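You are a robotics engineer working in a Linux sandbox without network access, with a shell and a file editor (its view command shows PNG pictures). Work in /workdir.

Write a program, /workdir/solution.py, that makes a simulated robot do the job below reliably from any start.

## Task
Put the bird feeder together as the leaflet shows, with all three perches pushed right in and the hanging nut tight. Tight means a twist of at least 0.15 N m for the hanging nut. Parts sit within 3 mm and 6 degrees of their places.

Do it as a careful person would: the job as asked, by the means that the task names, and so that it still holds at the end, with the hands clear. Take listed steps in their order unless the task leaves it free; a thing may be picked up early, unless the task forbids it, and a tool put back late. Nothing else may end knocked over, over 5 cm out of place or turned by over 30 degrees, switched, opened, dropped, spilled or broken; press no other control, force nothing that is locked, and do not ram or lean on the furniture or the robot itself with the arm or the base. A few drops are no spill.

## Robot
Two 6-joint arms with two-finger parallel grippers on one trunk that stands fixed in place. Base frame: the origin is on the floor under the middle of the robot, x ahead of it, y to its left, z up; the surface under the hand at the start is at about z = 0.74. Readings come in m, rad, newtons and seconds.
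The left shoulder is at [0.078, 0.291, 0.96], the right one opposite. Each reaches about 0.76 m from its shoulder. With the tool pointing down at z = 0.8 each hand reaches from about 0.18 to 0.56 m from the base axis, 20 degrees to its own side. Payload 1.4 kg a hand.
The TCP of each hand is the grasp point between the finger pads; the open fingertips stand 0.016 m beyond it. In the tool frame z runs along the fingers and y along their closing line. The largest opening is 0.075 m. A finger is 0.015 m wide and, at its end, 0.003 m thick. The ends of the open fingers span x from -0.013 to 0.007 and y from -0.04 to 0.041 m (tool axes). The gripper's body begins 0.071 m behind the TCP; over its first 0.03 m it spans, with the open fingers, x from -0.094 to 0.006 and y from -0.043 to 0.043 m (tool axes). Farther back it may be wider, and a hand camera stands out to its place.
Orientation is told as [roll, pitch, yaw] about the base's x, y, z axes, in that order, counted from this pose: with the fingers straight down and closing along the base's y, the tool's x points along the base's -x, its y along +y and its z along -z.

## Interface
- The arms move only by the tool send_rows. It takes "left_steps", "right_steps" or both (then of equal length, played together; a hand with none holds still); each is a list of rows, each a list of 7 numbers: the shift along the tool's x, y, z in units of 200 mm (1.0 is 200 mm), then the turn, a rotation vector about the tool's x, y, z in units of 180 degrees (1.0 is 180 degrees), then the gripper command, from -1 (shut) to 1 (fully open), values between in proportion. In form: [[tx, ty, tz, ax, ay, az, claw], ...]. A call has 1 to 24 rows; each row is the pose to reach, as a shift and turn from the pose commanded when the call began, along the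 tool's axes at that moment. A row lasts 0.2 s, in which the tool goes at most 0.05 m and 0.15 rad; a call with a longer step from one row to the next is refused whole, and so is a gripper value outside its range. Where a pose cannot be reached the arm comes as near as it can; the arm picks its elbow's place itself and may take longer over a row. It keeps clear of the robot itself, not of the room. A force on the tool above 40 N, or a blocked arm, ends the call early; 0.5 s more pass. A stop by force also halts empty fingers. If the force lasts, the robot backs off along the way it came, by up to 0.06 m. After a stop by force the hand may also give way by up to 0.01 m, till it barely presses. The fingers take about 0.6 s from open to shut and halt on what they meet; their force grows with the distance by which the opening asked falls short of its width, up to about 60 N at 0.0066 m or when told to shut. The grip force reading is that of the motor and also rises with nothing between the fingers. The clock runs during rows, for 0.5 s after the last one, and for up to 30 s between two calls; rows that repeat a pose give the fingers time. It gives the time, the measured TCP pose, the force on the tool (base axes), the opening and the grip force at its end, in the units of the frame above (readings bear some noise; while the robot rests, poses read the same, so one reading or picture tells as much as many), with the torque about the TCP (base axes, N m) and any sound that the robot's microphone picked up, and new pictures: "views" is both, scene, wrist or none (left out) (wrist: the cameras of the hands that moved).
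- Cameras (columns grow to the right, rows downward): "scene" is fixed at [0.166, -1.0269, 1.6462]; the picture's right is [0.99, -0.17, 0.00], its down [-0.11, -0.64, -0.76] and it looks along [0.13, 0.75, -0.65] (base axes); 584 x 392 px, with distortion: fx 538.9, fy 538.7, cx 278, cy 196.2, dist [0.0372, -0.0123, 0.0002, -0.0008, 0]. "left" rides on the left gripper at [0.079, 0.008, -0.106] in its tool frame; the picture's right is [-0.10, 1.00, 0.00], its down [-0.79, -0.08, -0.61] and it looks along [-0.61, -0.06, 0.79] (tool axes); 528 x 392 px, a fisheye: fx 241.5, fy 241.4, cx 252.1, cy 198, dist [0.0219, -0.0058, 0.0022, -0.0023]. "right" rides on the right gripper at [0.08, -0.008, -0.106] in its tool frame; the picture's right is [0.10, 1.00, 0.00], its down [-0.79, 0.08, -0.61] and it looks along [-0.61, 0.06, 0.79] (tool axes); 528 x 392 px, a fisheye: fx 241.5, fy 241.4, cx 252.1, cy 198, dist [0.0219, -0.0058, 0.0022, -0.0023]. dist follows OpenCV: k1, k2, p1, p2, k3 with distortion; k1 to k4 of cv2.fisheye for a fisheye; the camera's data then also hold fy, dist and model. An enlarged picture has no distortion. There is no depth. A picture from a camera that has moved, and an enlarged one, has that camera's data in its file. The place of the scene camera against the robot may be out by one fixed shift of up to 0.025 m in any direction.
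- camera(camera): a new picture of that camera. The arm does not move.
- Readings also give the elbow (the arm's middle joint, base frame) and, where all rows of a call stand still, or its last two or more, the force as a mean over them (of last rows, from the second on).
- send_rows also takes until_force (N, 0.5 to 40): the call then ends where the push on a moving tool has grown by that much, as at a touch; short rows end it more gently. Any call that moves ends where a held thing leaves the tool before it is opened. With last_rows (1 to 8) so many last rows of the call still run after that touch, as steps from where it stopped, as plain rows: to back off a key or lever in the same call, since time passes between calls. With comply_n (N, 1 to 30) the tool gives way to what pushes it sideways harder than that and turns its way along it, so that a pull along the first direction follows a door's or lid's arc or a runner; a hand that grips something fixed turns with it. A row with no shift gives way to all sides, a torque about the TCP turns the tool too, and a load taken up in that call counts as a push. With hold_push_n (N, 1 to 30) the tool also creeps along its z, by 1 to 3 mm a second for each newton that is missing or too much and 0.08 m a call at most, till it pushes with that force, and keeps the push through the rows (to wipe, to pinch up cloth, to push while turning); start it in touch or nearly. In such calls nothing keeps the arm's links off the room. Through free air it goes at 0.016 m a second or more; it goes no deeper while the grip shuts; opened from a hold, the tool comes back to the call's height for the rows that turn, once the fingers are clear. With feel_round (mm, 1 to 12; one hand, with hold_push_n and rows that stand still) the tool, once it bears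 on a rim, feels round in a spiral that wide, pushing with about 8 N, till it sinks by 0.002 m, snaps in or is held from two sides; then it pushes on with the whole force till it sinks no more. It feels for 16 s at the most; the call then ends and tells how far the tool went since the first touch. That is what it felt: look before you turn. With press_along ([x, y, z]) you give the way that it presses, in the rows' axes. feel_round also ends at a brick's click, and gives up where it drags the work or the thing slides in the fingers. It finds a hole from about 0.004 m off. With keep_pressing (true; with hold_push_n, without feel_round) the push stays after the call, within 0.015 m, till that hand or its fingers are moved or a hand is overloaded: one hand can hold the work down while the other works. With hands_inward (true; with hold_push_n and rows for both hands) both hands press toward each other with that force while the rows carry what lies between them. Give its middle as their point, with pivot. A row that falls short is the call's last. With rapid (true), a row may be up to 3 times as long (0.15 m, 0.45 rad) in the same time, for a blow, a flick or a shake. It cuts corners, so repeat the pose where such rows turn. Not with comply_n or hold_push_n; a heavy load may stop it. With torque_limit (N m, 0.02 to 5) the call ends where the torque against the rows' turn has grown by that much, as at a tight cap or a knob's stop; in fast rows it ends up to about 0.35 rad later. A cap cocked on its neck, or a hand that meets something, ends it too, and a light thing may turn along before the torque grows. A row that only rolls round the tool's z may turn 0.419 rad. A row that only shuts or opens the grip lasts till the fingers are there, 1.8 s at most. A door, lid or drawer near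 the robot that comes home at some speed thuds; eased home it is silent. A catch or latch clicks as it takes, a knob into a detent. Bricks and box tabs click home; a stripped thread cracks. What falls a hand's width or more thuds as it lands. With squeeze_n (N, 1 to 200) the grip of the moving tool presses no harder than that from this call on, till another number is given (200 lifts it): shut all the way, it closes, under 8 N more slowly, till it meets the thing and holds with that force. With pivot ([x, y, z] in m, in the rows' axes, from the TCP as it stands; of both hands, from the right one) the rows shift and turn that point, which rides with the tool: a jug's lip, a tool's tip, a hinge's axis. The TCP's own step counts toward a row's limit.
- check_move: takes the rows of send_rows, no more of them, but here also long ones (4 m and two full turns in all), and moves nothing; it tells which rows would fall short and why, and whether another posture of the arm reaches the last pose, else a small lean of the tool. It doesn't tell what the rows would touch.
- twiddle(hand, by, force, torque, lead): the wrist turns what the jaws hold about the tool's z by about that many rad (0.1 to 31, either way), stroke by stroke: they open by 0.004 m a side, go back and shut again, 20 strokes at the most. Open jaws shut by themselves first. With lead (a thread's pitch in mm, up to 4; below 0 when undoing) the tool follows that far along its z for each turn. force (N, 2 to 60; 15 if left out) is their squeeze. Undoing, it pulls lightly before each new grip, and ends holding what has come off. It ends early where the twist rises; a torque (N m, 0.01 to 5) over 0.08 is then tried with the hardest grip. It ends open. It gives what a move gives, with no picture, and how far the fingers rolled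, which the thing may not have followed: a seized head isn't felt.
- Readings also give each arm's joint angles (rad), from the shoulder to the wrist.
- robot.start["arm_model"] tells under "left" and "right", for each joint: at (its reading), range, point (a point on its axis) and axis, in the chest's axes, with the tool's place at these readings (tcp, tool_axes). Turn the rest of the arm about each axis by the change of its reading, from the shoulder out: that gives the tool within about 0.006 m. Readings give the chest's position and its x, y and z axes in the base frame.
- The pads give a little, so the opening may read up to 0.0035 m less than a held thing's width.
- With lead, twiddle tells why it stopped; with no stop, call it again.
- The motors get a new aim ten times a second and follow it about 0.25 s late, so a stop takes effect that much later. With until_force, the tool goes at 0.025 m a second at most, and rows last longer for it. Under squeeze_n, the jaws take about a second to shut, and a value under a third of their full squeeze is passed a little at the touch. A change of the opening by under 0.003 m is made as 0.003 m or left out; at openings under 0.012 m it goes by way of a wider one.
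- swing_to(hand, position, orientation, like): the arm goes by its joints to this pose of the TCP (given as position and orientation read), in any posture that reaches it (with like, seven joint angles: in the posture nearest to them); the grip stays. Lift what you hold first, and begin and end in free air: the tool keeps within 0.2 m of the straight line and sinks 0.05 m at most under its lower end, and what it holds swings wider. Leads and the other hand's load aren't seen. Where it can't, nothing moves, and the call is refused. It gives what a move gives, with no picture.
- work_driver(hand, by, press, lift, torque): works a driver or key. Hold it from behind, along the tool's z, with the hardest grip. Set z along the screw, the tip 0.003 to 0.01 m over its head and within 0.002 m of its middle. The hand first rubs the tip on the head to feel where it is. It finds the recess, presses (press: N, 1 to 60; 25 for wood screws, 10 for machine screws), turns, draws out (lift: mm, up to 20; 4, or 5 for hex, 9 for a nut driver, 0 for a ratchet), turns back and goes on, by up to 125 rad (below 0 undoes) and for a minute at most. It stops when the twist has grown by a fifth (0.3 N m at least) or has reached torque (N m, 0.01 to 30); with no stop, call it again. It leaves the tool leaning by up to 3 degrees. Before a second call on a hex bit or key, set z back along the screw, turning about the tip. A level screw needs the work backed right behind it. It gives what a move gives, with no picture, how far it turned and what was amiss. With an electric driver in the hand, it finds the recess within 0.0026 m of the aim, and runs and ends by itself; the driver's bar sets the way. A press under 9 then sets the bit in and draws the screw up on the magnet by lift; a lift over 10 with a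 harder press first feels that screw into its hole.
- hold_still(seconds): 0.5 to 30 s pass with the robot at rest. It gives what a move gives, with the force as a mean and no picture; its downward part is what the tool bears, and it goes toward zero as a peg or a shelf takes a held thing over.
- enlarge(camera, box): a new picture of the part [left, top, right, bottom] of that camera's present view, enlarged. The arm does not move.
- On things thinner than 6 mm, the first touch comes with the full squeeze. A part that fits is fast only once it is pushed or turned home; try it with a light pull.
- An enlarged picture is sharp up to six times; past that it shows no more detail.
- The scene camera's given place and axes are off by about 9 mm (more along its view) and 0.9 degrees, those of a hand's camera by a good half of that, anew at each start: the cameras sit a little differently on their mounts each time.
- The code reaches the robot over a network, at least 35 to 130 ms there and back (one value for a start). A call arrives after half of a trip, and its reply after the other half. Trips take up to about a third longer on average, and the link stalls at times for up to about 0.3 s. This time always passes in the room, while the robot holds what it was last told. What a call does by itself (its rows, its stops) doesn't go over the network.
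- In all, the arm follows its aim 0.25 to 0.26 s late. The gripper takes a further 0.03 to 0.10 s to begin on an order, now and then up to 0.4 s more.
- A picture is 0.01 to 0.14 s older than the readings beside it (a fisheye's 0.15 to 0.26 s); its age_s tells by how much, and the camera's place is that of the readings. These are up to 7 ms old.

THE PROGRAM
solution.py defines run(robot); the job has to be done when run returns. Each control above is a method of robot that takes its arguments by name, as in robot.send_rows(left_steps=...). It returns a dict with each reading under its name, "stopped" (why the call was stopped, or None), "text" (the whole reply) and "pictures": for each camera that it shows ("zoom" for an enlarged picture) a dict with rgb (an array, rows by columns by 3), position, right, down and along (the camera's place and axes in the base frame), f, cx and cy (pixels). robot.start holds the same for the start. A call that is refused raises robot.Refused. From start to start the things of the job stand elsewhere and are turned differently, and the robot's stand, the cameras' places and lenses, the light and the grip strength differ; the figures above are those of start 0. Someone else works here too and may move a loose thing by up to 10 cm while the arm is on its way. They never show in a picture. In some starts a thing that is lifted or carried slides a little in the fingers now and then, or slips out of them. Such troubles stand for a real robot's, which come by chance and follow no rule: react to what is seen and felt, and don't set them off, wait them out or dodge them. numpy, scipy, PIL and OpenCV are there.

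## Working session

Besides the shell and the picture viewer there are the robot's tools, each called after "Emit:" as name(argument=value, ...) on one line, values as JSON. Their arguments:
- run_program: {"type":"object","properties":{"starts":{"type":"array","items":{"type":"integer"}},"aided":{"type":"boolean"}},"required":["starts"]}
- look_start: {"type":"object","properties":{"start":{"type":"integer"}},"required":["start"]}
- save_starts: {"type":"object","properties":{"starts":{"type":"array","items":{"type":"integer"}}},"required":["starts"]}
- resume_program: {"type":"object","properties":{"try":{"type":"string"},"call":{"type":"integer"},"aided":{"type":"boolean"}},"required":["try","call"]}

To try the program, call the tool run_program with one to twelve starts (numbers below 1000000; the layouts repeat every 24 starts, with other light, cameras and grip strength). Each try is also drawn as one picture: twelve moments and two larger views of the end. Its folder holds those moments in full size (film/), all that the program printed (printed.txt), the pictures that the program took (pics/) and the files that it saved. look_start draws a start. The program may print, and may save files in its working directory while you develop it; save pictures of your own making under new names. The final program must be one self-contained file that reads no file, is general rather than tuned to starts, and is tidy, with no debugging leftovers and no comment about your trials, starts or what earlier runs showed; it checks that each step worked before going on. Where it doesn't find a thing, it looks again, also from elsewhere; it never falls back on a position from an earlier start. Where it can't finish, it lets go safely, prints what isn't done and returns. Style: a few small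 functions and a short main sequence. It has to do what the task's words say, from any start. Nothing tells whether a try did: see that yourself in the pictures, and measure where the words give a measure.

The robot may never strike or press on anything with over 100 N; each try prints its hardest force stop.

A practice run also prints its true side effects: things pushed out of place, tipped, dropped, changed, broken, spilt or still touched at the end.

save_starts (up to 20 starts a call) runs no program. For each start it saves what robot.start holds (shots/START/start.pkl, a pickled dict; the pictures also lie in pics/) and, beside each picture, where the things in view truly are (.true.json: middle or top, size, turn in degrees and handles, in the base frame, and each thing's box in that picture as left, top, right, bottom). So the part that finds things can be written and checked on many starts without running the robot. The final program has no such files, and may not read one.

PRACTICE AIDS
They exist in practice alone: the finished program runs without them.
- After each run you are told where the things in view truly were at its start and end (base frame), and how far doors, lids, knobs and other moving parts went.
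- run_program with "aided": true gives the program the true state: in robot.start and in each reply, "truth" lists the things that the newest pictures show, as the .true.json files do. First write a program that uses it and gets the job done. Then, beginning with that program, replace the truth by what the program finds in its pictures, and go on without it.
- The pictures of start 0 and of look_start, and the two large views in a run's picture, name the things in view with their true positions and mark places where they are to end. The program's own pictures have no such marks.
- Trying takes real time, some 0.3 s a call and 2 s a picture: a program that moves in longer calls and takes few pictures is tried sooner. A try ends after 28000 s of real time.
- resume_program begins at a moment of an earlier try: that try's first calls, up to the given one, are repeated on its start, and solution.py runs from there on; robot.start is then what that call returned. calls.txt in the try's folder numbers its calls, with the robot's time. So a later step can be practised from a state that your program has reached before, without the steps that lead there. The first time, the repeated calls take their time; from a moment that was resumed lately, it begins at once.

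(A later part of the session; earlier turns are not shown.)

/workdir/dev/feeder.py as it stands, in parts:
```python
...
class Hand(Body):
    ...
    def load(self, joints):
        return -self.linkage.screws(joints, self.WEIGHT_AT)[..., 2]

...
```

```bash
cd /workdir; sed -n 140,300p src/a_geometry.py; cat src/c_vision.py
```

```text
        eye = apply(self.back, eye)
        bearing, found = np.arctan2(eye[1], eye[0]), []
        for a, b, n, before, real in zip(self.a, self.b, self.normal, np.roll(self.normal, 1, 0), self.real):
            if a[0] > 0:
                t = bearing + angles(int(np.clip(2 * pi * a[0] / step, 12, 120)))
                out, bisector = np.c_[np.cos(t), np.sin(t), 0 * t], unit(n + before)
                found.append((out * a[0] + Z * a[1], np.cross(Z, out), out * bisector[0] + Z * bisector[1],
                              np.full(len(t), n @ before < 0.9)))
            cosine = (a[0] - n[1] * (eye[2] - a[1]) / n[0]) / (norm(eye[:2]) + 1e-9) if abs(n[0]) > 1e-3 else 2
            if real and abs(cosine) < 1:
                p = along(a, b, int(norm(b - a) / step + 0.6))
                for t in bearing + np.arccos(cosine) * array([1, -1]):
                    out, one = array([np.cos(t), np.sin(t), 0]), np.ones((len(p), 1))
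                    found.append((p[:, :1] * out + p[:, 1:] * Z, one * (Z * n[0] - out * n[1]),
                                  one * (out * n[0] + Z * n[1]), np.ones(len(p), bool)))
        points, tangents, outward, sharp = map(np.concatenate, zip(*found))
        return apply(self.pose, points), tangents @ self.back[:3, :3], outward @ self.back[:3, :3], sharp

    def hit(self, eye, rays):
        """How far along each ray the solid is first met, in ray lengths."""
        p, d = apply(self.back, eye), rays @ self.pose[:3, :3]
        a, b, n = self.a[self.real], self.b[self.real], self.normal[self.real]
        nr, nz = n.T
        k, m = (a * n).sum(1) - nz * p[2], nz * d[:, 2:]
        dd, pd, pp = (d[:, :2] ** 2).sum(1)[:, None], (d[:, :2] @ p[:2])[:, None], p[:2] @ p[:2]
        with np.errstate(all="ignore"):
            root = nr * np.sqrt(k * k * dd + 2 * k * m * pd + m * m * pp - nr * nr * (pp * dd - pd * pd))
            t = (np.stack([root, -root]) - nr * nr * pd - k * m) / (nr * nr * dd - m * m)
            r, z = np.sqrt(pp + 2 * t * pd + t * t * dd) - a[:, 0], p[2] + t * d[:, 2:] - a[:, 1]
            within = (z * nr >= r * nz) & (z * nr - r * nz <= norm(b - a)) & (abs(r * nr + z * nz) < 1e-6)
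            return np.where(within & (t > 0), t, np.inf).min((0, 2))


class Hull:
    """A convex solid from its corners."""

    def __init__(self, corners, pose=SAME):
        corners = apply(pose, array(corners, float) * MM)
        hull = ConvexHull(corners)
        self.planes, normal = hull.equations, hull.equations[:, :3]
        self.lines = [(*corners[np.delete(face, k)], unit(normal[i] + normal[j]), normal[i] @ normal[j] < 0.85)
                      for i, face in enumerate(hull.simplices) for k, j in enumerate(hull.neighbors[i])
                      if j > i and normal[i] @ normal[j] < 0.9999]

    def edges(self, eye, step):
        found = []
        for a, b, outward, sharp in self.lines:
            p = along(a, b, int(norm(b - a) / step + 0.6))
            one = np.ones((len(p), 1))
            found.append((p, one * unit(b - a), one * outward, np.full(len(p), sharp)))
        return tuple(map(np.concatenate, zip(*found)))

    def hit(self, eye, rays):
        slope = rays @ self.planes[:, :3].T
        with np.errstate(all="ignore"):
            t = -(self.planes[:, :3] @ eye + self.planes[:, 3]) / slope
        near, far = np.where(slope < 0, t, -np.inf).max(1), np.where(slope > 0, t, np.inf).min(1)
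        return np.where((near < far) & (near > 0), near, np.inf)


def box(xs, ys, zs):
    return [(x, y, z) for x in xs for y in ys for z in zs]


def first_hit(solids, pose, eye, rays):
    eye, rays = apply(inv(pose), eye), rays @ pose[:3, :3]
    return np.min([solid.hit(eye, rays) for solid in solids], 0)


class Kind:
    """What is known of a part: its drawing, cylinders round it, how its colour stands out from grey,
    its pose at rest, the tilts at which it may lie after a fall, the turn after which it repeats,
    the height at which its drawing is cut off, and the radius in pixels up to which that is true to it."""

    def __init__(self, name, solids, bulk, colour, rest=SAME, falls=(), period=0.0, clear=False, cut=-1.0, detail=200):
        self.name, self.solids, self.colour, self.bulk = name, solids, array(colour), [cylinder(*c) for c in bulk]
        self.rest, self.falls, self.period, self.clear, self.cut = rest, array(falls) * DEG, period, clear, cut
        self.detail = detail
        self.skin = np.concatenate([cylinder_points(*c[:4]) for c in self.bulk])
        self.middle = (self.skin.min(0) + self.skin.max(0)) / 2 * Z
        self.radius = norm(self.skin - self.middle).max()

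    def lying(self, tilt):
        """The pose at this tilt in which it touches the ground below its middle."""
        pose = spin(Y, tilt) @ frame(-self.middle)
        outline = np.vstack([solid.edges(X, 2 * MM)[0] for solid in self.solids])
        return shift(Z, -apply(pose, outline)[:, 2].min()) @ pose


def cylinder(radius, low, high, pose=SAME, bore=-1000):
    return pose, radius * MM, low * MM, high * MM, bore * MM


def cylinder_points(pose, radius, low, high):
    t = angles(int(radius / 0.003) + 4)
    heights = np.linspace(low, high, int((high - low) / 0.02) + 2)
    return apply(pose, array([(radius * np.cos(a), radius * np.sin(a), z) for a in t for z in heights]))


THIRDS = spin(Z, angles(3))
LYING = spin(Y, pi / 2)
FLOOR, ROD_TOP = 13.5 * MM, 182 * MM
SOCKETS, PORTS = (THIRDS @ shift(Z, height * MM) @ LYING for height in (24, 41))
EYE = shift(Z, 27.6 * MM) @ LYING

DISH = Kind("dish",
            [Lathe([(0, 0), (65.5, 0), (68.4, 24.2), (72.8, 24.2), (72.8, 24.3), (68.4, 24.3), (62.7, 13.5),
                    (0, 13.5)]),
             Lathe([(0, 13.5), (3, 13.5), (3, 180.8), (1.8, 182), (0, 182)])]
            + [Hull(box((31, 43.7), (s * 3.6, s * 8.5), (13.5, 19.2)) + box((31, 43.7), (s * 5.5,), (20.8,)), third)
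               for third in THIRDS for s in (1, -1)],
            [(73, 0, 13), (73, 13, 22, SAME, 62), (3, 13, 182)], (0, 1.12, 0.1), period=2 * pi / 3)
CONE = Kind("cone", [Lathe([(3.6, 0), (19, 0), (19, 12), (6.5, 27), (3.6, 27)])],
            [(19, 0, 14), (13, 14, 27)], (0, -0.53, 2.27), falls=(0, 90, 130, 180))
COLLAR = Kind("collar",
              [Lathe([(20.4, 0), (28, 0), (28, 50), (23.8, 50), (23.8, 57), (22.8, 59), (20.3, 59)])]
              + [Lathe([(0, 24), (7.9, 24), (7.9, 48), (5.5, 48), (4, 46.5), (4, 29), (0, 29)], s) for s in SOCKETS]
              + [Lathe([(0, 26), (7, 26), (7, 28.7), (5.5, 28.7), (5.5, 28.4), (0, 28.4)], port) for port in PORTS]
              + [Hull(box((25, 43.8), (-2.6, 2.6), (0, 20)), third) for third in THIRDS],
              [(28, 0, 50), (24, 50, 59)] + [(8, 27, 48, s) for s in SOCKETS], (0, 1.36, 0.06),
              falls=(0, -30, -90, 180), period=2 * pi / 3)
PERCH = Kind("perch", [Lathe([(0, 0), (2.8, 0), (4, 1.2), (4, 18), (6, 18), (6, 72), (4, 74), (0, 74)])],
             [(6, 0, 74)], (0.8, -0.45, 0.69), shift(Z, 14 * MM) @ LYING @ shift(Z, -37 * MM), (90, 72, 108), 2 * pi)
TUBE = Kind("tube", [Lathe([(24.4, 0), (27.3, 0), (27.3, 85), (24.4, 85)])], [(27.5, 0, 85)], (0, 0.19, -0.04),
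            falls=(0, 90), clear=True, detail=80)
ROOF = Kind("roof", [Lathe([(3.4, 0), (55, 0), (55, 1.9), (28.8, 13), (12.6, 18), (12.6, 32.7), (3.4, 32.7)])],
            [(55, 0, 6), (42, 6, 13), (28, 13, 18), (13, 18, 33)], (0, -1.37, 1.41), falls=(0, 25, 144, 180))
NUT = Kind("nut",
           [Lathe([(3.4, 0), (12, 0), (12.9, 1), (12.9, 11), (12, 12), (8.85, 12), (8.85, 14), (7.1, 16), (3.4, 16)]),
            Lathe(np.c_[11.85 + 2.55 * np.cos(angles(16)), 2.55 * np.sin(angles(16))], EYE)],
           [(13, 0, 14), (14.5, -2.6, 2.6, EYE)], (0, -0.55, 1.34),
           shift(Z, 9 * MM) @ spin(Y, 110 * DEG) @ shift(Z, -21 * MM), (110, 0), 2 * pi, detail=120)
CRADLES = Kind("cradles", [], [(11, z, z + 6, shift(X, 9 * MM)) for z in (20, 60.5)], (0, 0, 0))
LUGS = Kind("lugs", DISH.solids[2:], [(44, 13.5, 21)], (0, 0, 0), period=DISH.period)
ROD = Kind("rod", [Lathe([(0, -41), (2.95, -41), (2.95, -1), (1.9, 0), (0, 0)])], [(3, -40, 0)], (0, 0, 0), cut=-0.04)
TIPS = Kind("fingertips",
            [Hull(box((6, -6), (s * 37.5, s * 39.8), (16,)) + box((6,), (s * 37.5, s * 44.9), (-11.4,))
                  + box((-26.9,), (s * 37.5, s * 39.8), (-11.4,))) for s in (1, -1)],
            [(18, -46, 46, spin(X, pi / 2))], (-1, 0, 0), cut=-0.011)

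# The hand, drawn a little too large for what it hides, and as spheres (x, y, z, radius) for what it may touch.
FINGER = [Hull(box((-10, 9), (-1, 4), (18,)) + box((-44, 9), (-1, 17), (-32,))),
          Hull(box((-44, 9), (0, 17), (-32,)) + box((-96, 9), (0, 31), (-58, -72)))]
FINGERS = {1: FINGER, -1: [Hull(box((-10, 9), (1, -4), (18,)) + box((-44, 9), (1, -17), (-32,))),
                           Hull(box((-44, 9), (0, -17), (-32,)) + box((-96, 9), (0, -31), (-58, -72)))]}
PALM = [Hull(box((-96, 9), (-46, 46), (-68, -100))), Hull(box((-78, -10), (-34, 34), (-100, -210))),
        Hull(box((62, 106), (-24, 24), (-112, -134)))]
FINGER_BALLS = array([(-4, 2, 13, 3), (4, 2, 13, 3), (-7, 2, 3, 4), (3, 2, 3, 4), (-14, 4, -9, 6), (1, 4, -9, 6),
                      (-23, 6, -22, 9), (-2, 6, -22, 9), (-37, 10, -38, 12), (-5, 10, -38, 12), (-82, 14, -62, 13),
                      (-57, 14, -56, 15), (-32, 14, -56, 15), (-8, 14, -58, 15)]) * MM
PALM_BALLS = array([(x, y, -87, 18) for x in (-77, -44, -11) for y in (-27, 0, 27)]
                   + [(-44, 0, -125, 33), (-44, 0, -166, 42), (0, 0, -128, 8), (20, 0, -125, 8), (40, 0, -122, 8),
                      (58, 0, -119, 8), (85, 0, -114, 25)]) * MM


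# ---------------------------------------------------------------- seeing

MIX = np.float32([(1 / 3, -2.5, 1), (1 / 3, 2.5, 1), (1 / 3, 0, -2)])      # from red, green and blue to features


class Picture:
    """A picture with its lens, and the camera's pose as the robot reads it."""

    def __init__(self, data):
        self.rgb, self.bend = data["rgb"], data["dist"] if data.get("model") == "fisheye" else None
        self.focal, self.centre = array([data["f"], data.get("fy", data["f"])]), array([data["cx"], data["cy"]]) - 0.5
        self.size = array(self.rgb.shape[1::-1])
        axes = Rotation.from_matrix(array([data["right"], data["down"], data["along"]]).T)
        self.read_pose = frame(data["position"], axes.as_rotvec())

    def pixels(self, points):
        """Where points in the camera's frame show."""
        if self.bend is None:
            return points[..., :2] / np.maximum(points[..., 2:], 1e-4) * self.focal + self.centre
        angle = np.arctan2(norm(points[..., :2]), points[..., 2])[..., None]
        return unit(points[..., :2]) * angle * np.polyval([*self.bend[::-1], 1], angle ** 2) * self.focal + self.centre

    def shows(self, points):
        pixels = self.pixels(points)
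        return ((pixels > 3) & (pixels < self.size - 4)).all(-1) & (unit(points)[..., 2] > 0.45)


def sample(image, pixels):
    return cv2.remap(image, pixels.astype(np.float32), None, cv2.INTER_LINEAR, borderMode=cv2.BORDER_REPLICATE)


def soften(rgb):
    return cv2.GaussianBlur(rgb.astype(np.float32), (0, 0), 0.8) + 12


def features(rgb):
    """Log brightness and two log colour ratios."""
    return np.log(soften(rgb)) @ MIX


class Crop:
    """The surroundings of a part in a picture, as a camera turned toward the part would see them."""

    def __init__(self, picture, kind, pose, margin):
        sight = apply(pose, kind.middle)
        self.turn = Rotation.align_vectors(Z, unit(sight))[0].as_matrix()
        reach = min(kind.radius / norm(sight), 0.9)
        native = picture.focal[0] / unit(sight)[2]
        self.focal = min(native, kind.detail / reach)
        self.size, self.half = reach * self.focal, int(min((reach + margin / norm(sight)) * self.focal, 320))
        rows, columns = np.mgrid[-self.half:self.half + 1, -self.half:self.half + 1] / self.focal
        smooth = cv2.GaussianBlur(picture.rgb.astype(np.float32), (0, 0), 0.4 * native / self.focal - 0.2)
        self.rgb = sample(smooth, picture.pixels(np.dstack([columns, rows, 1 + 0 * rows]) @ self.turn))
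        self.picture, self.soft, self.features = picture, soften(self.rgb), features(self.rgb)

    def pixels(self, points):
        points = points @ self.turn.T
        return points[..., :2] / np.maximum(points[..., 2:], 1e-4) * self.focal + self.half

    def shows(self, points):
        return self.picture.shows(points) & (abs(self.pixels(points) - self.half) < self.half - 2).all(-1)

    def rates(self, pose, points):
        """How the pixels of a part's points move with each twist of the part."""
        points = apply(pose, points)
        rates = np.stack([self.pixels(points + axis * 1e-6) - self.pixels(points) for axis in (X, Y, Z)], -1) / 1e-6
        return np.concatenate([rates, np.cross((points - pose[:3, 3])[:, None], rates)], -1)

    def slopes(self, colour, scale):
        """Per pixel of the shrunk crop: the direction of any edge, and the way in which this colour fades."""
        small = cv2.resize(self.features, None, fx=scale, fy=scale, interpolation=cv2.INTER_AREA)
        gx, gy = (cv2.Sobel(small, -1, *order, scale=1 / 8) for order in ((1, 0), (0, 1)))
        floor = 0.01 + 0.025 * norm(colour)
        power = (gx ** 2 + gy ** 2).sum(-1) + floor ** 2
        cx, cy = gx @ unit(colour), gy @ unit(colour)
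        fade = np.sqrt(cx ** 2 + cy ** 2 + (2 * floor) ** 2)
        maps = [(gx ** 2 - gy ** 2).sum(-1) / power, 2 * (gx * gy).sum(-1) / power, -cx / fade, -cy / fade]
        return cv2.GaussianBlur(np.dstack(maps).astype(np.float32), (0, 0), 0.8)


class Edges:
    """The edges of a part that a crop should show, in the part's frame. Poses are in the camera's frame."""

    def __init__(self, crop, kind, pose, blockers, spacing):
        eye = inv(pose)[:3, 3]
        step = max(norm(eye - kind.middle) / crop.focal * spacing, 0.6 * MM)
        points, tangents, outward, sharp = map(np.concatenate, zip(*[s.edges(eye, step) for s in kind.solids]))
        open_view = kind.clear | (first_hit(kind.solids, SAME, eye, points + outward * 0.12 * MM - eye) > 0.9995)
        points, tangents, sharp = points[open_view], tangents[open_view], sharp[open_view]
        sideways = unit(np.cross(points - eye, tangents))
        free = [np.isinf(first_hit(kind.solids, SAME, eye, points + s * sideways * 0.35 * MM - eye)) for s in (1, -1)]
        side = free[0].astype(int) - free[1]
        keep = (sharp & kind.colour.any() | (side != 0)) & (points[:, 2] > kind.cut)
        keep &= norm(np.cross(unit(points - eye), tangents)) > 0.15
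        rays, whole = apply(pose, points), max(keep.sum(), 1)
        keep &= crop.shows(rays)
        for solids, at in blockers:
            keep &= first_hit(solids, at, np.zeros(3), rays) > 1
        self.crop, self.enough = crop, keep.sum() > max(15, 0.12 * whole)
        self.points, self.outermost = points[keep], side[keep] != 0
        self.outline = self.outermost & kind.colour.any()
        self.tangents = tangents[keep] * np.where(side[keep] < 0, -1, 1)[:, None]

    def project(self, pose):
        """The edges' pixels, and their normals in the crop, outward on the outline."""
        pixels = self.crop.pixels(apply(pose, self.points))
        ahead = unit(self.crop.pixels(apply(pose, self.points + self.tangents * 1e-4)) - pixels)
        return pixels, ahead[:, ::-1] * [-1, 1]

    def template(self, pose):
        """The edges' pixels, and the weights with which a crop's slopes there add up to a score."""
        pixels, normals = self.project(pose)
        nx, ny = normals.T
        weights = np.c_[nx * nx - ny * ny, 2 * nx * ny, normals * self.outline[:, None]]
        return pixels, (weights / (len(pixels) + self.outline.sum() + 10)).astype(np.float32)

    def match(self, pose, reach, colour):
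        """The likeliest step in the crop across each edge: its pixel, the normal, and a weight."""
        pixels, normals = self.project(pose)
        offsets = np.arange(-reach - 2, reach + 2.1, 0.5)
        line = pixels[:, None] + normals[:, None] * offsets[:, None]
        profile = sum(sample(self.crop.soft, line + normals[:, None, ::-1] * [k, -k]) for k in (-1.5, 0, 1.5))
        profile = profile / profile.mean(1, keepdims=True) @ MIX      # a logarithm would draw edges to their dark side
        slope, offsets = (profile[:, 4:] - profile[:, :-4]) / 2, offsets[3:-3]
        fading = -slope @ unit(colour)
        tinted = np.hypot(slope[..., 0] / 2, np.where(fading > 0, fading, fading / 2)) * np.where(fading > 0, 1, 0.6)
        strength = np.where(self.outline[:, None], tinted, norm(slope))
        before, here, after = strength[:, :-2], strength[:, 1:-1], strength[:, 2:]
        score = ((here > before) & (here >= after)) * here / (here + 0.06) * np.exp(-(offsets / reach) ** 2)
        best = np.arange(len(pixels)), score.argmax(1)
        before, here, after = before[best], here[best], after[best]
        found = offsets[best[1]] + np.clip((after - before) / (4 * here - 2 * (before + after) + 1e-9), -1, 1) / 2
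        faint = np.clip(0.05 * norm(colour), 0.01, 0.02)
        return pixels + normals * found[:, None], normals, (score[best] > 0) * here ** 2 / (here ** 2 + faint ** 2)


def scan(crop, kind, poses, doubt, blockers):
    """Slides the edges of each pose over the crop; gives the index of the best, it shifted, and the doubt left."""
    rates, scale = crop.rates(poses[0], kind.middle[None])[0], min(1, 45 / crop.size)
    scatter = rates @ doubt @ rates.T + np.eye(2) * (2 / scale) ** 2
    gain = doubt @ rates.T @ inv(scatter)
    reach = int(min(3 * np.sqrt(scatter.trace()) * scale, 70))
    maps = np.pad(crop.slopes(kind.colour, scale), ((reach, reach + 1), (reach, reach + 1), (0, 0)))
    moves = np.dstack(np.meshgrid(*[np.arange(-reach, reach + 1) / scale] * 2))
    scores = np.tile(-0.004 * (moves @ inv(scatter) * moves).sum(-1), (len(poses), 1, 1))
    for pose, score in zip(poses, scores):
        for pixel, weights in zip(*Edges(crop, kind, pose, blockers, 3 / scale).template(pose)):
            u, v = ((pixel + 0.5) * scale).astype(int)
            score += maps[v:v + 2 * reach + 1, u:u + 2 * reach + 1] @ weights
    best, v, u = np.unravel_index(scores.argmax(), scores.shape)
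    return best, nudge(poses[best], gain @ moves[v, u]), doubt - gain @ rates @ doubt


def sift(crop, kind, pose, doubt, blockers):
    """Tries many poses round this one, keeps to the best of them, and narrows down."""
    dice = np.random.default_rng(0)
    for size in (40, 70, 120):
        scale = min(1, size / crop.size)
        maps, edges = crop.slopes(kind.colour, scale), Edges(crop, kind, pose, blockers, 3 / scale)
        for _ in range(3 * edges.enough):
            twists = dice.multivariate_normal(np.zeros(6), doubt, 250, check_valid="ignore", method="eigh")
            pixels = crop.pixels(apply(nudge(pose, twists), edges.points))
            scores = (sample(maps, (pixels + 0.5) * scale - 0.5) * edges.template(pose)[1]).sum((1, 2))
            elite = twists[np.argsort(-scores)[:20]]
            pose, doubt = nudge(pose, elite.mean(0)), np.cov(elite.T) + 0.2 * doubt
    return pose


def fit(crop, kind, pose, prior, doubt, blockers):
    """Pulls a pose onto the crop's edges, allowing that the outline shows a little swollen or shrunk.
    Gives the pose, the information gained, and the share of edges that agree."""
    trust, swell = block_diag(inv(doubt), 4), 0.0
    for reach in (5, 4, 3, 2):
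        edges = Edges(crop, kind, pose, blockers, 5)
        if not edges.enough:
            return pose, 0 * doubt, 0.0
        found, normals, weights = edges.match(pose, reach, kind.colour)
        for width in np.maximum(reach * array([0.4, 0.25, 0.2, 0.2]), 0.5):
            misses = ((crop.pixels(apply(pose, edges.points)) - found) * normals).sum(1) + swell * edges.outermost
            rates = np.c_[(crop.rates(pose, edges.points) * normals[..., None]).sum(1), edges.outermost]
            pull = rates.T * 0.1 * weights / (width ** 2 + misses ** 2)
            step = -solve(pull @ rates + trust, pull @ misses + trust @ np.r_[twist_between(prior, pose), swell])
            pose, swell = nudge(pose, step[:6]), swell + step[6]
    gained = pull @ rates
    gained -= np.outer(gained[6], gained[6]) / (gained[6, 6] + trust[6, 6])
    return pose, gained[:6, :6], np.average((abs(misses) < 1.2) * weights, weights=0.3 + edges.outline)


GRID = np.dstack(np.meshgrid(np.arange(0.16, 0.78, 0.0025), np.arange(-0.6, 0.6, 0.0025), indexing="ij"))


def from_above(picture, camera, height, blockers, board):
    """The colour at each place of the grid at this height, the board's grey taken off; 9 where it doesn't show."""
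    points = apply(inv(camera), np.dstack([GRID, np.full(GRID.shape[:2], BOARD + height)]))
    coarse = points[1::3, 1::3]
    hidden = np.any([first_hit(*blocker, np.zeros(3), coarse.reshape(-1, 3)) < 2 for blocker in blockers], 0)
    hidden = cv2.dilate(hidden.reshape(coarse.shape[:2]).astype(np.uint8), np.ones((2, 2)))
    shown = picture.shows(points) & (cv2.resize(hidden, GRID.shape[1::-1]) == 0)
    colour = sample(features(picture.rgb), picture.pixels(points))[..., 1:]
    for reach in (0.6, 0.3, 0.15):
        greyish = shown & (norm(colour) < reach) & (abs(GRID - board.mean(0)) < BOARD_SIZE / 2).all(-1)
        colour = colour - (np.median(colour[greyish], 0) if greyish.any() else 0)
    return np.where(shown[..., None], colour, 9)


def usual(colour, where):
    """For each place of the grid, the usual colour of these places to its left and right."""
    beside = np.sort([np.roll(np.where(where, colour, 9), step, 1) for step in range(-90, 91, 7)], 0)
    return np.take_along_axis(beside, (beside < 9).sum(0, keepdims=True) // 2, 0)[0] * (beside[0] < 9)


def surroundings(colour, board):
    """For each place of the grid, the colour of the bare board or table there."""
    beyond = abs(GRID[..., 1:] - board[:, 1].mean()) - BOARD_SIZE[1] / 2
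    inner, outer = usual(colour, beyond < -0.06), usual(colour, abs(beyond - 0.055) < 0.045)
    likelier = (norm(colour - outer) < norm(colour - inner))[..., None]
    return np.where(beyond > np.where(likelier, -0.012, 0.012), outer, inner)


def colour_spots(colour, board, kind, mottled):
    """For each place of the grid, how much it looks like this part with grey round it, or if mottled any colour.
    The ground shows through the tube and is mirrored in the nut."""
    ground = surroundings(colour, board) * (kind is not DISH)
    tint, change = kind.colour[1:] - ground * (0.5 if kind in (TUBE, NUT) else 1), colour - ground
    strength = np.maximum(norm(tint), 0.5 * norm(kind.colour))
    share = (change * tint).sum(-1) / strength ** 2
    tolerance = 0.04 + 0.08 * (strength + norm(ground) * (kind is NUT))
    astray = (change * tint[..., ::-1] * [1, -1]).sum(-1) / strength / tolerance
    alike = np.exp(-(np.log(np.maximum(share, 1e-3)) / 0.5) ** 2 / 2 - astray ** 2 / 2) * (colour[..., 0] < 9)
    grey = norm(colour) < np.minimum(0.25, 0.6 * strength)
    plain = np.where(colour[..., 0] == 9, 0.5, np.where(mottled, 1 - alike, grey))
    inner = min(kind.bulk[0][1], 0.045) / 0.0025
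    outer = (kind.bulk[0][1] if kind is DISH else kind.radius) / 0.0025 + 3
    distance = np.hypot(*np.mgrid[-40:41, -40:41])
    ring = (distance > outer) & (distance < outer + 4)
    length = 2.5 if kind is PERCH else 1
    body = cv2.GaussianBlur(alike, (0, 0), 0.6 * inner * length)
    return body * length ** 0.7 * cv2.filter2D(plain, -1, ring / ring.sum()) ** (1 if kind is DISH else 2)
```

```bash
cd /workdir; ls shots | wc -l; ls shots/7/pics; python3 - <<'E'
import json,glob
d=json.load(open(sorted(glob.glob('shots/7/pics/*scene*.true.json'))[0]))
print(json.dumps(d)[:2500])
E
grep -n "def outside" -A8 src/d_arm.py; grep -n "class Bench" -A75 src/d_arm.py | head -110
```

```text
25
000_left.json
000_left.png
000_left.true.json
000_right.json
000_right.png
000_right.true.json
000_scene.json
000_scene.png
000_scene.true.json
{"time_s": 0.0, "things": [{"name": "feeder dish", "centre": [0.468, -0.047, 0.84], "size": [0.146, 0.146, 0.182], "yaw": 101.0, "tilt": 0, "foot_top_z": [0.749, 0.931], "box": [274, 176, 297, 221]}, {"name": "seed cone", "centre": [0.43, 0.069, 0.762], "size": [0.038, 0.036, 0.027], "yaw": -3.0, "tilt": 0, "foot_top_z": [0.749, 0.776], "box": [266, 195, 275, 204]}, {"name": "port collar", "centre": [0.388, 0.165, 0.778], "size": [0.091, 0.079, 0.059], "yaw": -107.0, "tilt": 0, "foot_top_z": [0.749, 0.808], "box": [244, 179, 263, 197]}, {"name": "perch", "centre": [0.47, -0.25, 0.763], "size": [0.012, 0.012, 0.074], "yaw": -90.0, "tilt": 90, "foot_top_z": [0.757, 0.769], "box": [307, 234, 324, 241]}, {"name": "perch", "centre": [0.47, -0.31, 0.763], "size": [0.012, 0.012, 0.074], "yaw": -90.0, "tilt": 90, "foot_top_z": [0.757, 0.769], "box": [315, 242, 332, 250]}, {"name": "perch", "centre": [0.471, -0.37, 0.763], "size": [0.012, 0.012, 0.074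], "yaw": -90.0, "tilt": 90, "foot_top_z": [0.757, 0.769], "box": [323, 251, 341, 260]}, {"name": "seed tube", "centre": [0.563, 0.142, 0.791], "size": [0.055, 0.055, 0.085], "yaw": 158.0, "tilt": 0, "foot_top_z": [0.749, 0.834], "box": [284, 174, 296, 189]}, {"name": "feeder roof", "centre": [0.633, -0.025, 0.765], "size": [0.11, 0.11, 0.033], "yaw": -82.0, "tilt": 0, "foot_top_z": [0.749, 0.782], "box": [316, 194, 335, 208]}, {"name": "hanging nut", "centre": [0.575, -0.397, 0.758], "size": [0.031, 0.026, 0.043], "yaw": -134.0, "tilt": 110, "foot_top_z": [0.738, 0.778], "box": [354, 248, 366, 256]}]}
302:    def outside(self, points):
303-        """How far points are beyond the board's edge."""
304-        return (abs(points[..., :2] - self.board.mean(0)) - np.ptp(self.board, axis=0) / 2).max(-1)
305-
306-    def ground(self, points):
307-        """The height of the board, or of the table beside it, under these points."""
308-        return np.interp(self.outside(points), (-0.005, 0.012), (BOARD, TABLE))
309-
310-    def room(self, points):
284:class Bench:
285-    """The robot, its arms, the parts, and the room round them."""
286-    PLATFORM = array([(-0.2, -0.44, 0.80), (0.168, 0.44, 0.862)])
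287-    POST = array([(-0.025, -0.025, 0.8), (0.025, 0.025, 1.6)])
288-    SIDES = 0.56
289-
290-    def __init__(self, robot):
291-        self.robot, self.belief, self.dice = robot, Belief(), np.random.default_rng(0)
292-        self.parts = [Part(self.belief, kind) for kind in (DISH, ROOF, COLLAR, CONE, TUBE, PERCH, PERCH, PERCH, NUT)]
293-        self.dish, self.roof, self.collar, self.cone, self.tube, *self.perches, self.nut = self.parts
294-        self.rod, self.lugs = Part(self.belief, ROD, self.dish, shift(Z, ROD_TOP)), Part(self.belief, LUGS, self.dish)
295-        self.arms = self.left, self.right = Arm(self, "left"), Arm(self, "right")
296-        self.cradles = [Part(self.belief, CRADLES) for _ in self.perches]
297-        self.board = array([(0.17, -0.5), (0.7, 0.5)])
298-        self.calibrated = False                    # until then, the arms stay above all parts
299-        self.good = 0.15                           # a plan with this mark is not worth moving things for
300-        self.slack = 0.0                           # by so much plans may eat into the room to spare
301-
302-    def outside(self, points):
303-        """How far points are beyond the board's edge."""
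304-        return (abs(points[..., :2] - self.board.mean(0)) - np.ptp(self.board, axis=0) / 2).max(-1)
305-
306-    def ground(self, points):
307-        """The height of the board, or of the table beside it, under these points."""
308-        return np.interp(self.outside(points), (-0.005, 0.012), (BOARD, TABLE))
309-
310-    def room(self, points):
311-        """How far points are from the ground, the robot, the side tables, and the leaflet behind the board."""
312-        (x, y, z), foot = points.T, self.board[1, 0] + 0.015 if self.calibrated else 0.515
313-        for u, v, _ in (part.middle for part in self.parts if part.known and part.strayed):
314-            foot = np.maximum(foot, u + 0.03 - 3 * (y - v) ** 2)
315-        leaflet = np.maximum(0.9 * (foot - x) + 0.43 * (z - BOARD), z - 1.01)
316-        robot = [norm(points - np.clip(points, *corners)) for corners in (self.PLATFORM, self.POST)]
317-        floor = self.ground(points) if self.calibrated else BOARD + ROD_TOP
318-        return np.min([z - floor + 0.0015, leaflet, np.maximum(self.SIDES - abs(y), z - 0.98), *robot], 0)
319-
320-    def distance(self, points, ignored=(), room=True):
321-        """How far points are from the parts and cradles where they were last seen, and from the room.
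322-        Long distances come out too short."""
323-        cylinders = [(part.pose @ pose, *sizes) for part in self.parts + self.cradles
324-                     if part not in ignored for pose, *sizes in part.kind.bulk]
325-        shape, points = points.shape[:-1], points.reshape(-1, 3)
326-        least = self.room(points) if room else np.full(len(points), np.inf)
327-        for pose, radius, low, high, bore in cylinders:
328-            away = cdist(apply(pose, Z[None] * (low + high) / 2), points)[0] - np.hypot(radius, (high - low) / 2)
329-            near = np.flatnonzero(away < np.minimum(least, 0.075))
330-            u, v, w = apply(inv(pose), points[near]).T
331-            out, beyond = np.maximum(np.hypot(u, v) - radius, bore - np.hypot(u, v)), np.maximum(low - w, w - high)
332-            away[near] = np.where((out > 0) & (beyond > 0), np.hypot(out, beyond), np.maximum(out, beyond))
333-            least = np.minimum(least, away)
334-        return least.reshape(shape)
```

```bash
cd /workdir; python3 - <<'E'
import json,glob
import numpy as np
rows=[]
for s in range(24):
    f=glob.glob(f'shots/{s}/pics/*scene*.true.json')
    if not f: continue
    d=json.load(open(f[0]))
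    P=np.array([t['centre'] for t in d['things'] if t['name']=='perch'])
    N=np.array([t['centre'] for t in d['things'] if t['name']=='hanging nut'])
    A=np.array([t['centre'] for t in d['things']])
    print(s, 'perch x %.3f %.3f y %.3f %.3f'%(P[:,0].min(),P[:,0].max(),P[:,1].min(),P[:,1].max()), 'nut',N[0][:2] if len(N) else None,'all x %.3f %.3f y %.3f %.3f'%(A[:,0].min(),A[:,0].max(),A[:,1].min(),A[:,1].max()))
E
grep -h -i "board" runs/102/log.txt 2>/dev/null | head; ls runs/102 runs/100 | head -40
```

```text
0 perch x 0.317 0.320 y -0.324 -0.204 nut [ 0.481 -0.41 ] all x 0.229 0.481 y -0.410 0.308
1 perch x 0.323 0.324 y -0.236 -0.116 nut [ 0.45  -0.235] all x 0.243 0.521 y -0.236 0.416
2 perch x 0.367 0.369 y -0.289 -0.169 nut [ 0.406 -0.332] all x 0.302 0.549 y -0.332 0.227
3 perch x 0.408 0.410 y -0.230 -0.110 nut [ 0.582 -0.3  ] all x 0.361 0.635 y -0.700 0.471
4 perch x 0.321 0.321 y -0.285 -0.165 nut [ 0.391 -0.305] all x 0.225 0.696 y -0.305 0.255
5 perch x 0.317 0.318 y -0.275 -0.155 nut [ 0.402 -0.324] all x 0.266 0.539 y -0.324 0.385
6 perch x 0.373 0.375 y -0.317 -0.197 nut [ 0.454 -0.334] all x 0.291 0.549 y -0.334 0.382
7 perch x 0.470 0.471 y -0.370 -0.250 nut [ 0.575 -0.397] all x 0.388 0.633 y -0.397 0.165
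8 perch x 0.319 0.320 y -0.293 -0.173 nut [ 0.525 -0.381] all x 0.245 0.525 y -0.381 0.310
9 perch x 0.308 0.309 y -0.271 -0.151 nut [ 0.42  -0.306] all x 0.241 0.710 y -0.306 0.307
10 perch x 0.325 0.325 y -0.332 -0.212 nut [ 0.437 -0.437] all x 0.296 0.485 y -0.437 0.268
11 perch x 0.314 0.317 y -0.191 -0.071 nut [ 0.462 -0.238] all x 0.210 0.698 y -0.238 0.455
12 perch x 0.321 0.321 y -0.335 -0.215 nut [ 0.529 -0.416] all x 0.211 0.529 y -0.416 0.154
13 perch x 0.422 0.423 y -0.343 -0.223 nut [ 0.509 -0.455] all x 0.358 0.654 y -0.800 0.337
14 perch x 0.421 0.421 y -0.235 -0.115 nut [ 0.526 -0.254] all x 0.301 0.635 y -0.700 0.429
15 perch x 0.261 0.262 y -0.270 -0.150 nut [ 0.42 -0.37] all x 0.255 0.653 y -0.370 0.405
16 perch x 0.262 0.263 y -0.214 -0.094 nut [ 0.294 -0.253] all x 0.244 0.645 y -0.253 0.420
17 perch x 0.271 0.271 y -0.285 -0.165 nut [ 0.373 -0.318] all x 0.235 0.653 y -0.318 0.357
18 perch x 0.371 0.373 y -0.281 -0.161 nut [ 0.448 -0.384] all x 0.286 0.574 y -0.384 0.350
19 perch x 0.371 0.371 y -0.285 -0.165 nut [ 0.445 -0.358] all x 0.312 0.613 y -0.358 0.303
20 perch x 0.271 0.271 y -0.235 -0.115 nut [ 0.366 -0.338] all x 0.260 0.672 y -0.338 0.420
21 perch x 0.375 0.377 y -0.238 -0.118 nut [ 0.516 -0.334] all x 0.279 0.616 y -0.700 0.387
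22 perch x 0.321 0.321 y -0.385 -0.265 nut [ 0.381 -0.425] all x 0.212 0.694 y -0.425 0.177
23 perch x 0.421 0.421 y -0.335 -0.215 nut [ 0.592 -0.423] all x 0.356 0.592 y -0.800 0.226ls: cannot access 'runs/102': No such file or directory
ls: cannot access 'runs/100': No such file or directory
```

```bash
cd /workdir; ls runs | tail -30; cat sum.sh; cat dev/full.py | head -120
```

```text
097_start210
098_start211
098_start212
098_start213
098_start214
098_start215
098_start216
098_start217
098_start218
098_start219
098_start220
098_start221
098_start222
099_start211
100_start223
100_start224
100_start225
100_start226
100_start227
100_start228
100_start229
100_start230
100_start231
100_start232
100_start233
100_start234
102_start223
102_start247
102_start271
102_start295
#!/bin/bash
# sum.sh RUNPREFIX : the steps and troubles of a run
for p in "$@"; do for d in /workdir/runs/$p*; do echo "== $(basename $d)"; grep -E '!!|at \[|perch out|> plan|set_down|sweep \[.[a-z]|REFUSED|reply|END|Error|check_not|force|sink failed' $d/log.txt | grep -v "None \['stops so far" | awk '{$2=""; k=$3 $4 $5 $6 $7; if(k!=p || $3!="reply")print; p=k}' | cut -c1-${W:-150} | head -${N:-45}; grep truth $d/log.txt | tail -1 | cut -c1-330; done; done
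import sys; sys.path.insert(0,'/workdir/dev')
from harness import *
import harness
def truth(b):
    if not G.truth: return
    b.robot.camera(camera='scene'); T=G.truth; d=next((t for t in T if t['name']=='feeder dish'),None)
    if d: log('   truth',[(t['name'].split()[-1][:4],round(1e3*float(np.hypot(*np.subtract(t['centre'],d['centre'])[:2])),1),round(1e3*t['foot_top_z'][0]-749),t.get('tilt')) for t in T if np.hypot(*np.subtract(t['centre'],d['centre'])[:2])<.08 and 'board' not in t['name']])
def trace(name,fmt=lambda *a:''):
    f=getattr(F,name)
    def g(*a,**k):
        log('>',name,fmt(*a)); return f(*a,**k)
    g.__name__=name; setattr(F,name,g)
trace('set_down',lambda a,p,g:'%s %s %s'%(a.side,p.kind.name,np.reshape(g,(-1,4,4))[0,:3,2:].T.round(2).tolist())); trace('grasp',lambda a,p,h:'%s %s'%(a.side,p.kind.name)); trace('enter'); trace('sweep',lambda b,w:[p.kind.name for p in w if not p.known]); trace('let_go'); trace('examine',lambda b,p:p.kind.name); trace('try_place',lambda a,p,x:'%s %s %s'%(a.side,p.kind.name,x) ); trace('pick_up_fallen',lambda b,p:'%s %s %s'%(p.kind.name,p.middle.round(3).tolist(),p.pose[:3,2])); trace('watch_across'); trace('confirm'); trace('push_home'); trace('tighten')
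_tg=F.Arm.glide
def tglide(self,goal,*a):
    _tg(self,goal,*a); t=G.track
    if t: d=twist_between(SAME,inv(t.base.pose@t.frame)@t.part.pose)*U; d[:2]=(t.frame[:3,:3]@np.r_[d[:2],0])[[0,2] if abs(t.frame[2,2])<.5 else [0,1]]; log('   sink want %.1f'%(1e3*(inv(t.base.pose@t.frame)@goal@t.part.local)[2,3]),d.round(1),G.reply[self.side+'_force'])
F.Arm.glide=tglide; G.track=None
_sink=F.Track.sink
def sink(self,stop):
    d=twist_between(SAME,inv(self.base.pose@self.frame)@self.part.pose)*U; log('   sink from',d.round(1),'doubt %.2f'%(1e3*doubt_across(self.part,self.base)))
    G.track=self
    try: r=_sink(self,stop)
    finally: G.track=None
    if not r: log('   sink failed')
    return r
F.Track.sink=sink
_home=F.is_home
def home(a,p,s):
    r=_home(a,p,s); log('   perch out %.1f'%(1e3*norm(p.local[:2,3])-30)); return r
F.is_home=home
_prep=F.prepare
def prep(b,part,plan,*a):
    t=time.time(); r=_prep(b,part,plan,*a); log('> plan',part.kind.name,r[0].side,'%.2f'%plan(0)[0],'%ds'%(time.time()-t)); return r
F.prepare=prep
_send=F.Arm.send
def send(self,aims,loaded,**k):
    r=_send(self,aims,loaded,**k); f=G.reply[self.side+'_force']
    if r or norm(f)>14: log('   force',self.side[0],f,G.reply[self.side+'_wrist_torque'])
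    return r
F.Arm.send=send
_grip=F.Arm.grip
def grip(self,gap,*a):
    _grip(self,gap,*a)
    if a: log('   grip',self.side[0],self.gap,G.reply[self.side+'_force'])
F.Arm.grip=grip
def say(*s):
    s=' '.join(map(str,s))
    log('!!',s); print(G.n,s)
    e=sys.exc_info()[2]
    if e: log('   at',[(x.name,x.lineno) for x in traceback.extract_tb(e) if 'feeder' in x.filename])
F.print=say; G.moves=False
_att=F.attempt
def att(action,b,*a):
    if a:
        mark('s%d'%G.step)
        if G.chaos: G.chaos()
    r=_att(action,b,*a); truth(b); return r
F.attempt=att
def job(b,first,last):
    if first<0: F.attempt(F.survey,b); F.attempt(F.find_parts,b); report(b)
    for G.step,(step,part) in list(enumerate(F.steps(b)))[max(first,0):last]:
        if not F.attempt(F.do_step,b,step,part): say('not done: '+part.kind.name); break
    F.attempt(F.free_hands,b); mark('end')
def main(robot,ck=None,last=None):
    t=time.time(); b=begin(robot,ck and glob.glob('/workdir/runs/%s*/ck_s%d.pkl'%ck)[0]); guarded(job,b,ck[1] if ck else -1,last); log('END %ds'%(time.time()-t),{k:(v[0],int(v[1])) for k,v in G.cost.items()},'cpu %d'%time.process_time())
trace('find_lugs')
_wig=F.Track.wiggle
def wig(self,stop):
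    log('   wiggle'); return _wig(self,stop)
F.Track.wiggle=wig
def spoil_collar():
    init=F.Track.__init__
    def f(self,arm,part,*a):
        init(self,arm,part,*a)
        if part.kind is COLLAR: self.frame=self.frame@spin(Z,3*DEG)
    F.Track.__init__=f
_seat=F.check_seat
def seat(a,p,*k):
    r=_seat(a,p,*k); log('   seat',p.kind.name,(r*1e3).round(1)); return r
F.check_seat=seat
_probe=F.Track.probe
def probe(self,*a):
    log('   probe'); r=_probe(self,*a); log('   probe',r,(self.aside[:3,3]*1e3).round(1)); return r
F.Track.probe=probe
def where(b,part):
    if not G.truth: return
    b.robot.camera(camera='scene'); T=[t for t in G.truth if t['name'].split()[-1]==part.kind.name]
    if T: t=min(T,key=lambda t:norm(t['centre']-part.middle)); log('   TRUE',t['name'],t['centre'],t.get('tilt'),'believed',part.known,part.middle.round(3).tolist(),'tilt %.0f'%(np.arccos(part.pose[2,2].clip(-1,1))/DEG))
G.drop=None; G.chaos=None
_send2=F.Arm.send
def send2(self,aims,loaded,**k):
    j=G.drop(self,aims) if G.drop and self.held else None
    if j is not None and j is not False:
        G.drop=None; j=len(aims)//2 if j is True else j; part=next(p for p in self.held if p.parent is self); gripped=self.gripped; self.gripped=0
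        if j: _send2(self,aims[:j],True)
        log('!! injected drop',part.kind.name,'from dish',((part.middle-G.bench.dish.pose[:3,3])*1e3).round())
        self.claw=min(1,2*(self.gap+.006)/OPEN-1); _send2(self,(aims[j:]+aims[-1:]*3)[:3],True); self.claw=-1; self.gripped=gripped
        try: return _send2(self,[self.aim]*4,True)
        finally: where(G.bench,part)
    return _send2(self,aims,loaded,**k)
F.Arm.send=send2
def near_dish(r,skip=0.0):
    "drops the part once it is within r of the dish's axis and has gone skip further"
    gone=[0.0]
    def f(arm,aims):
        part=next(p for p in arm.held if p.parent is arm)
        if part.kind is DISH or part.picked_at is None: return None
        P=apply(arm.pose_at(array([arm.joints]+list(aims)))@part.local,part.kind.middle[None])[:,0]
        for j in range(1,len(P)):
            if gone[0] or norm((P[j]-G.bench.dish.middle)[:2])<r:
                gone[0]+=1e-6+norm(P[j]-P[j-1])
                if gone[0]>skip: return j
    return f
def chaos(seed,steps=range(8)):
    def arm_it():
        d=np.random.default_rng(seed*100+G.step); G.drop=near_dish(d.uniform(.02,.13),d.choice([0,0,d.uniform(0,.06)])) if G.step in steps else None
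    G.chaos=arm_it
_ff=F.follow_feeder
def ff(arm):
```

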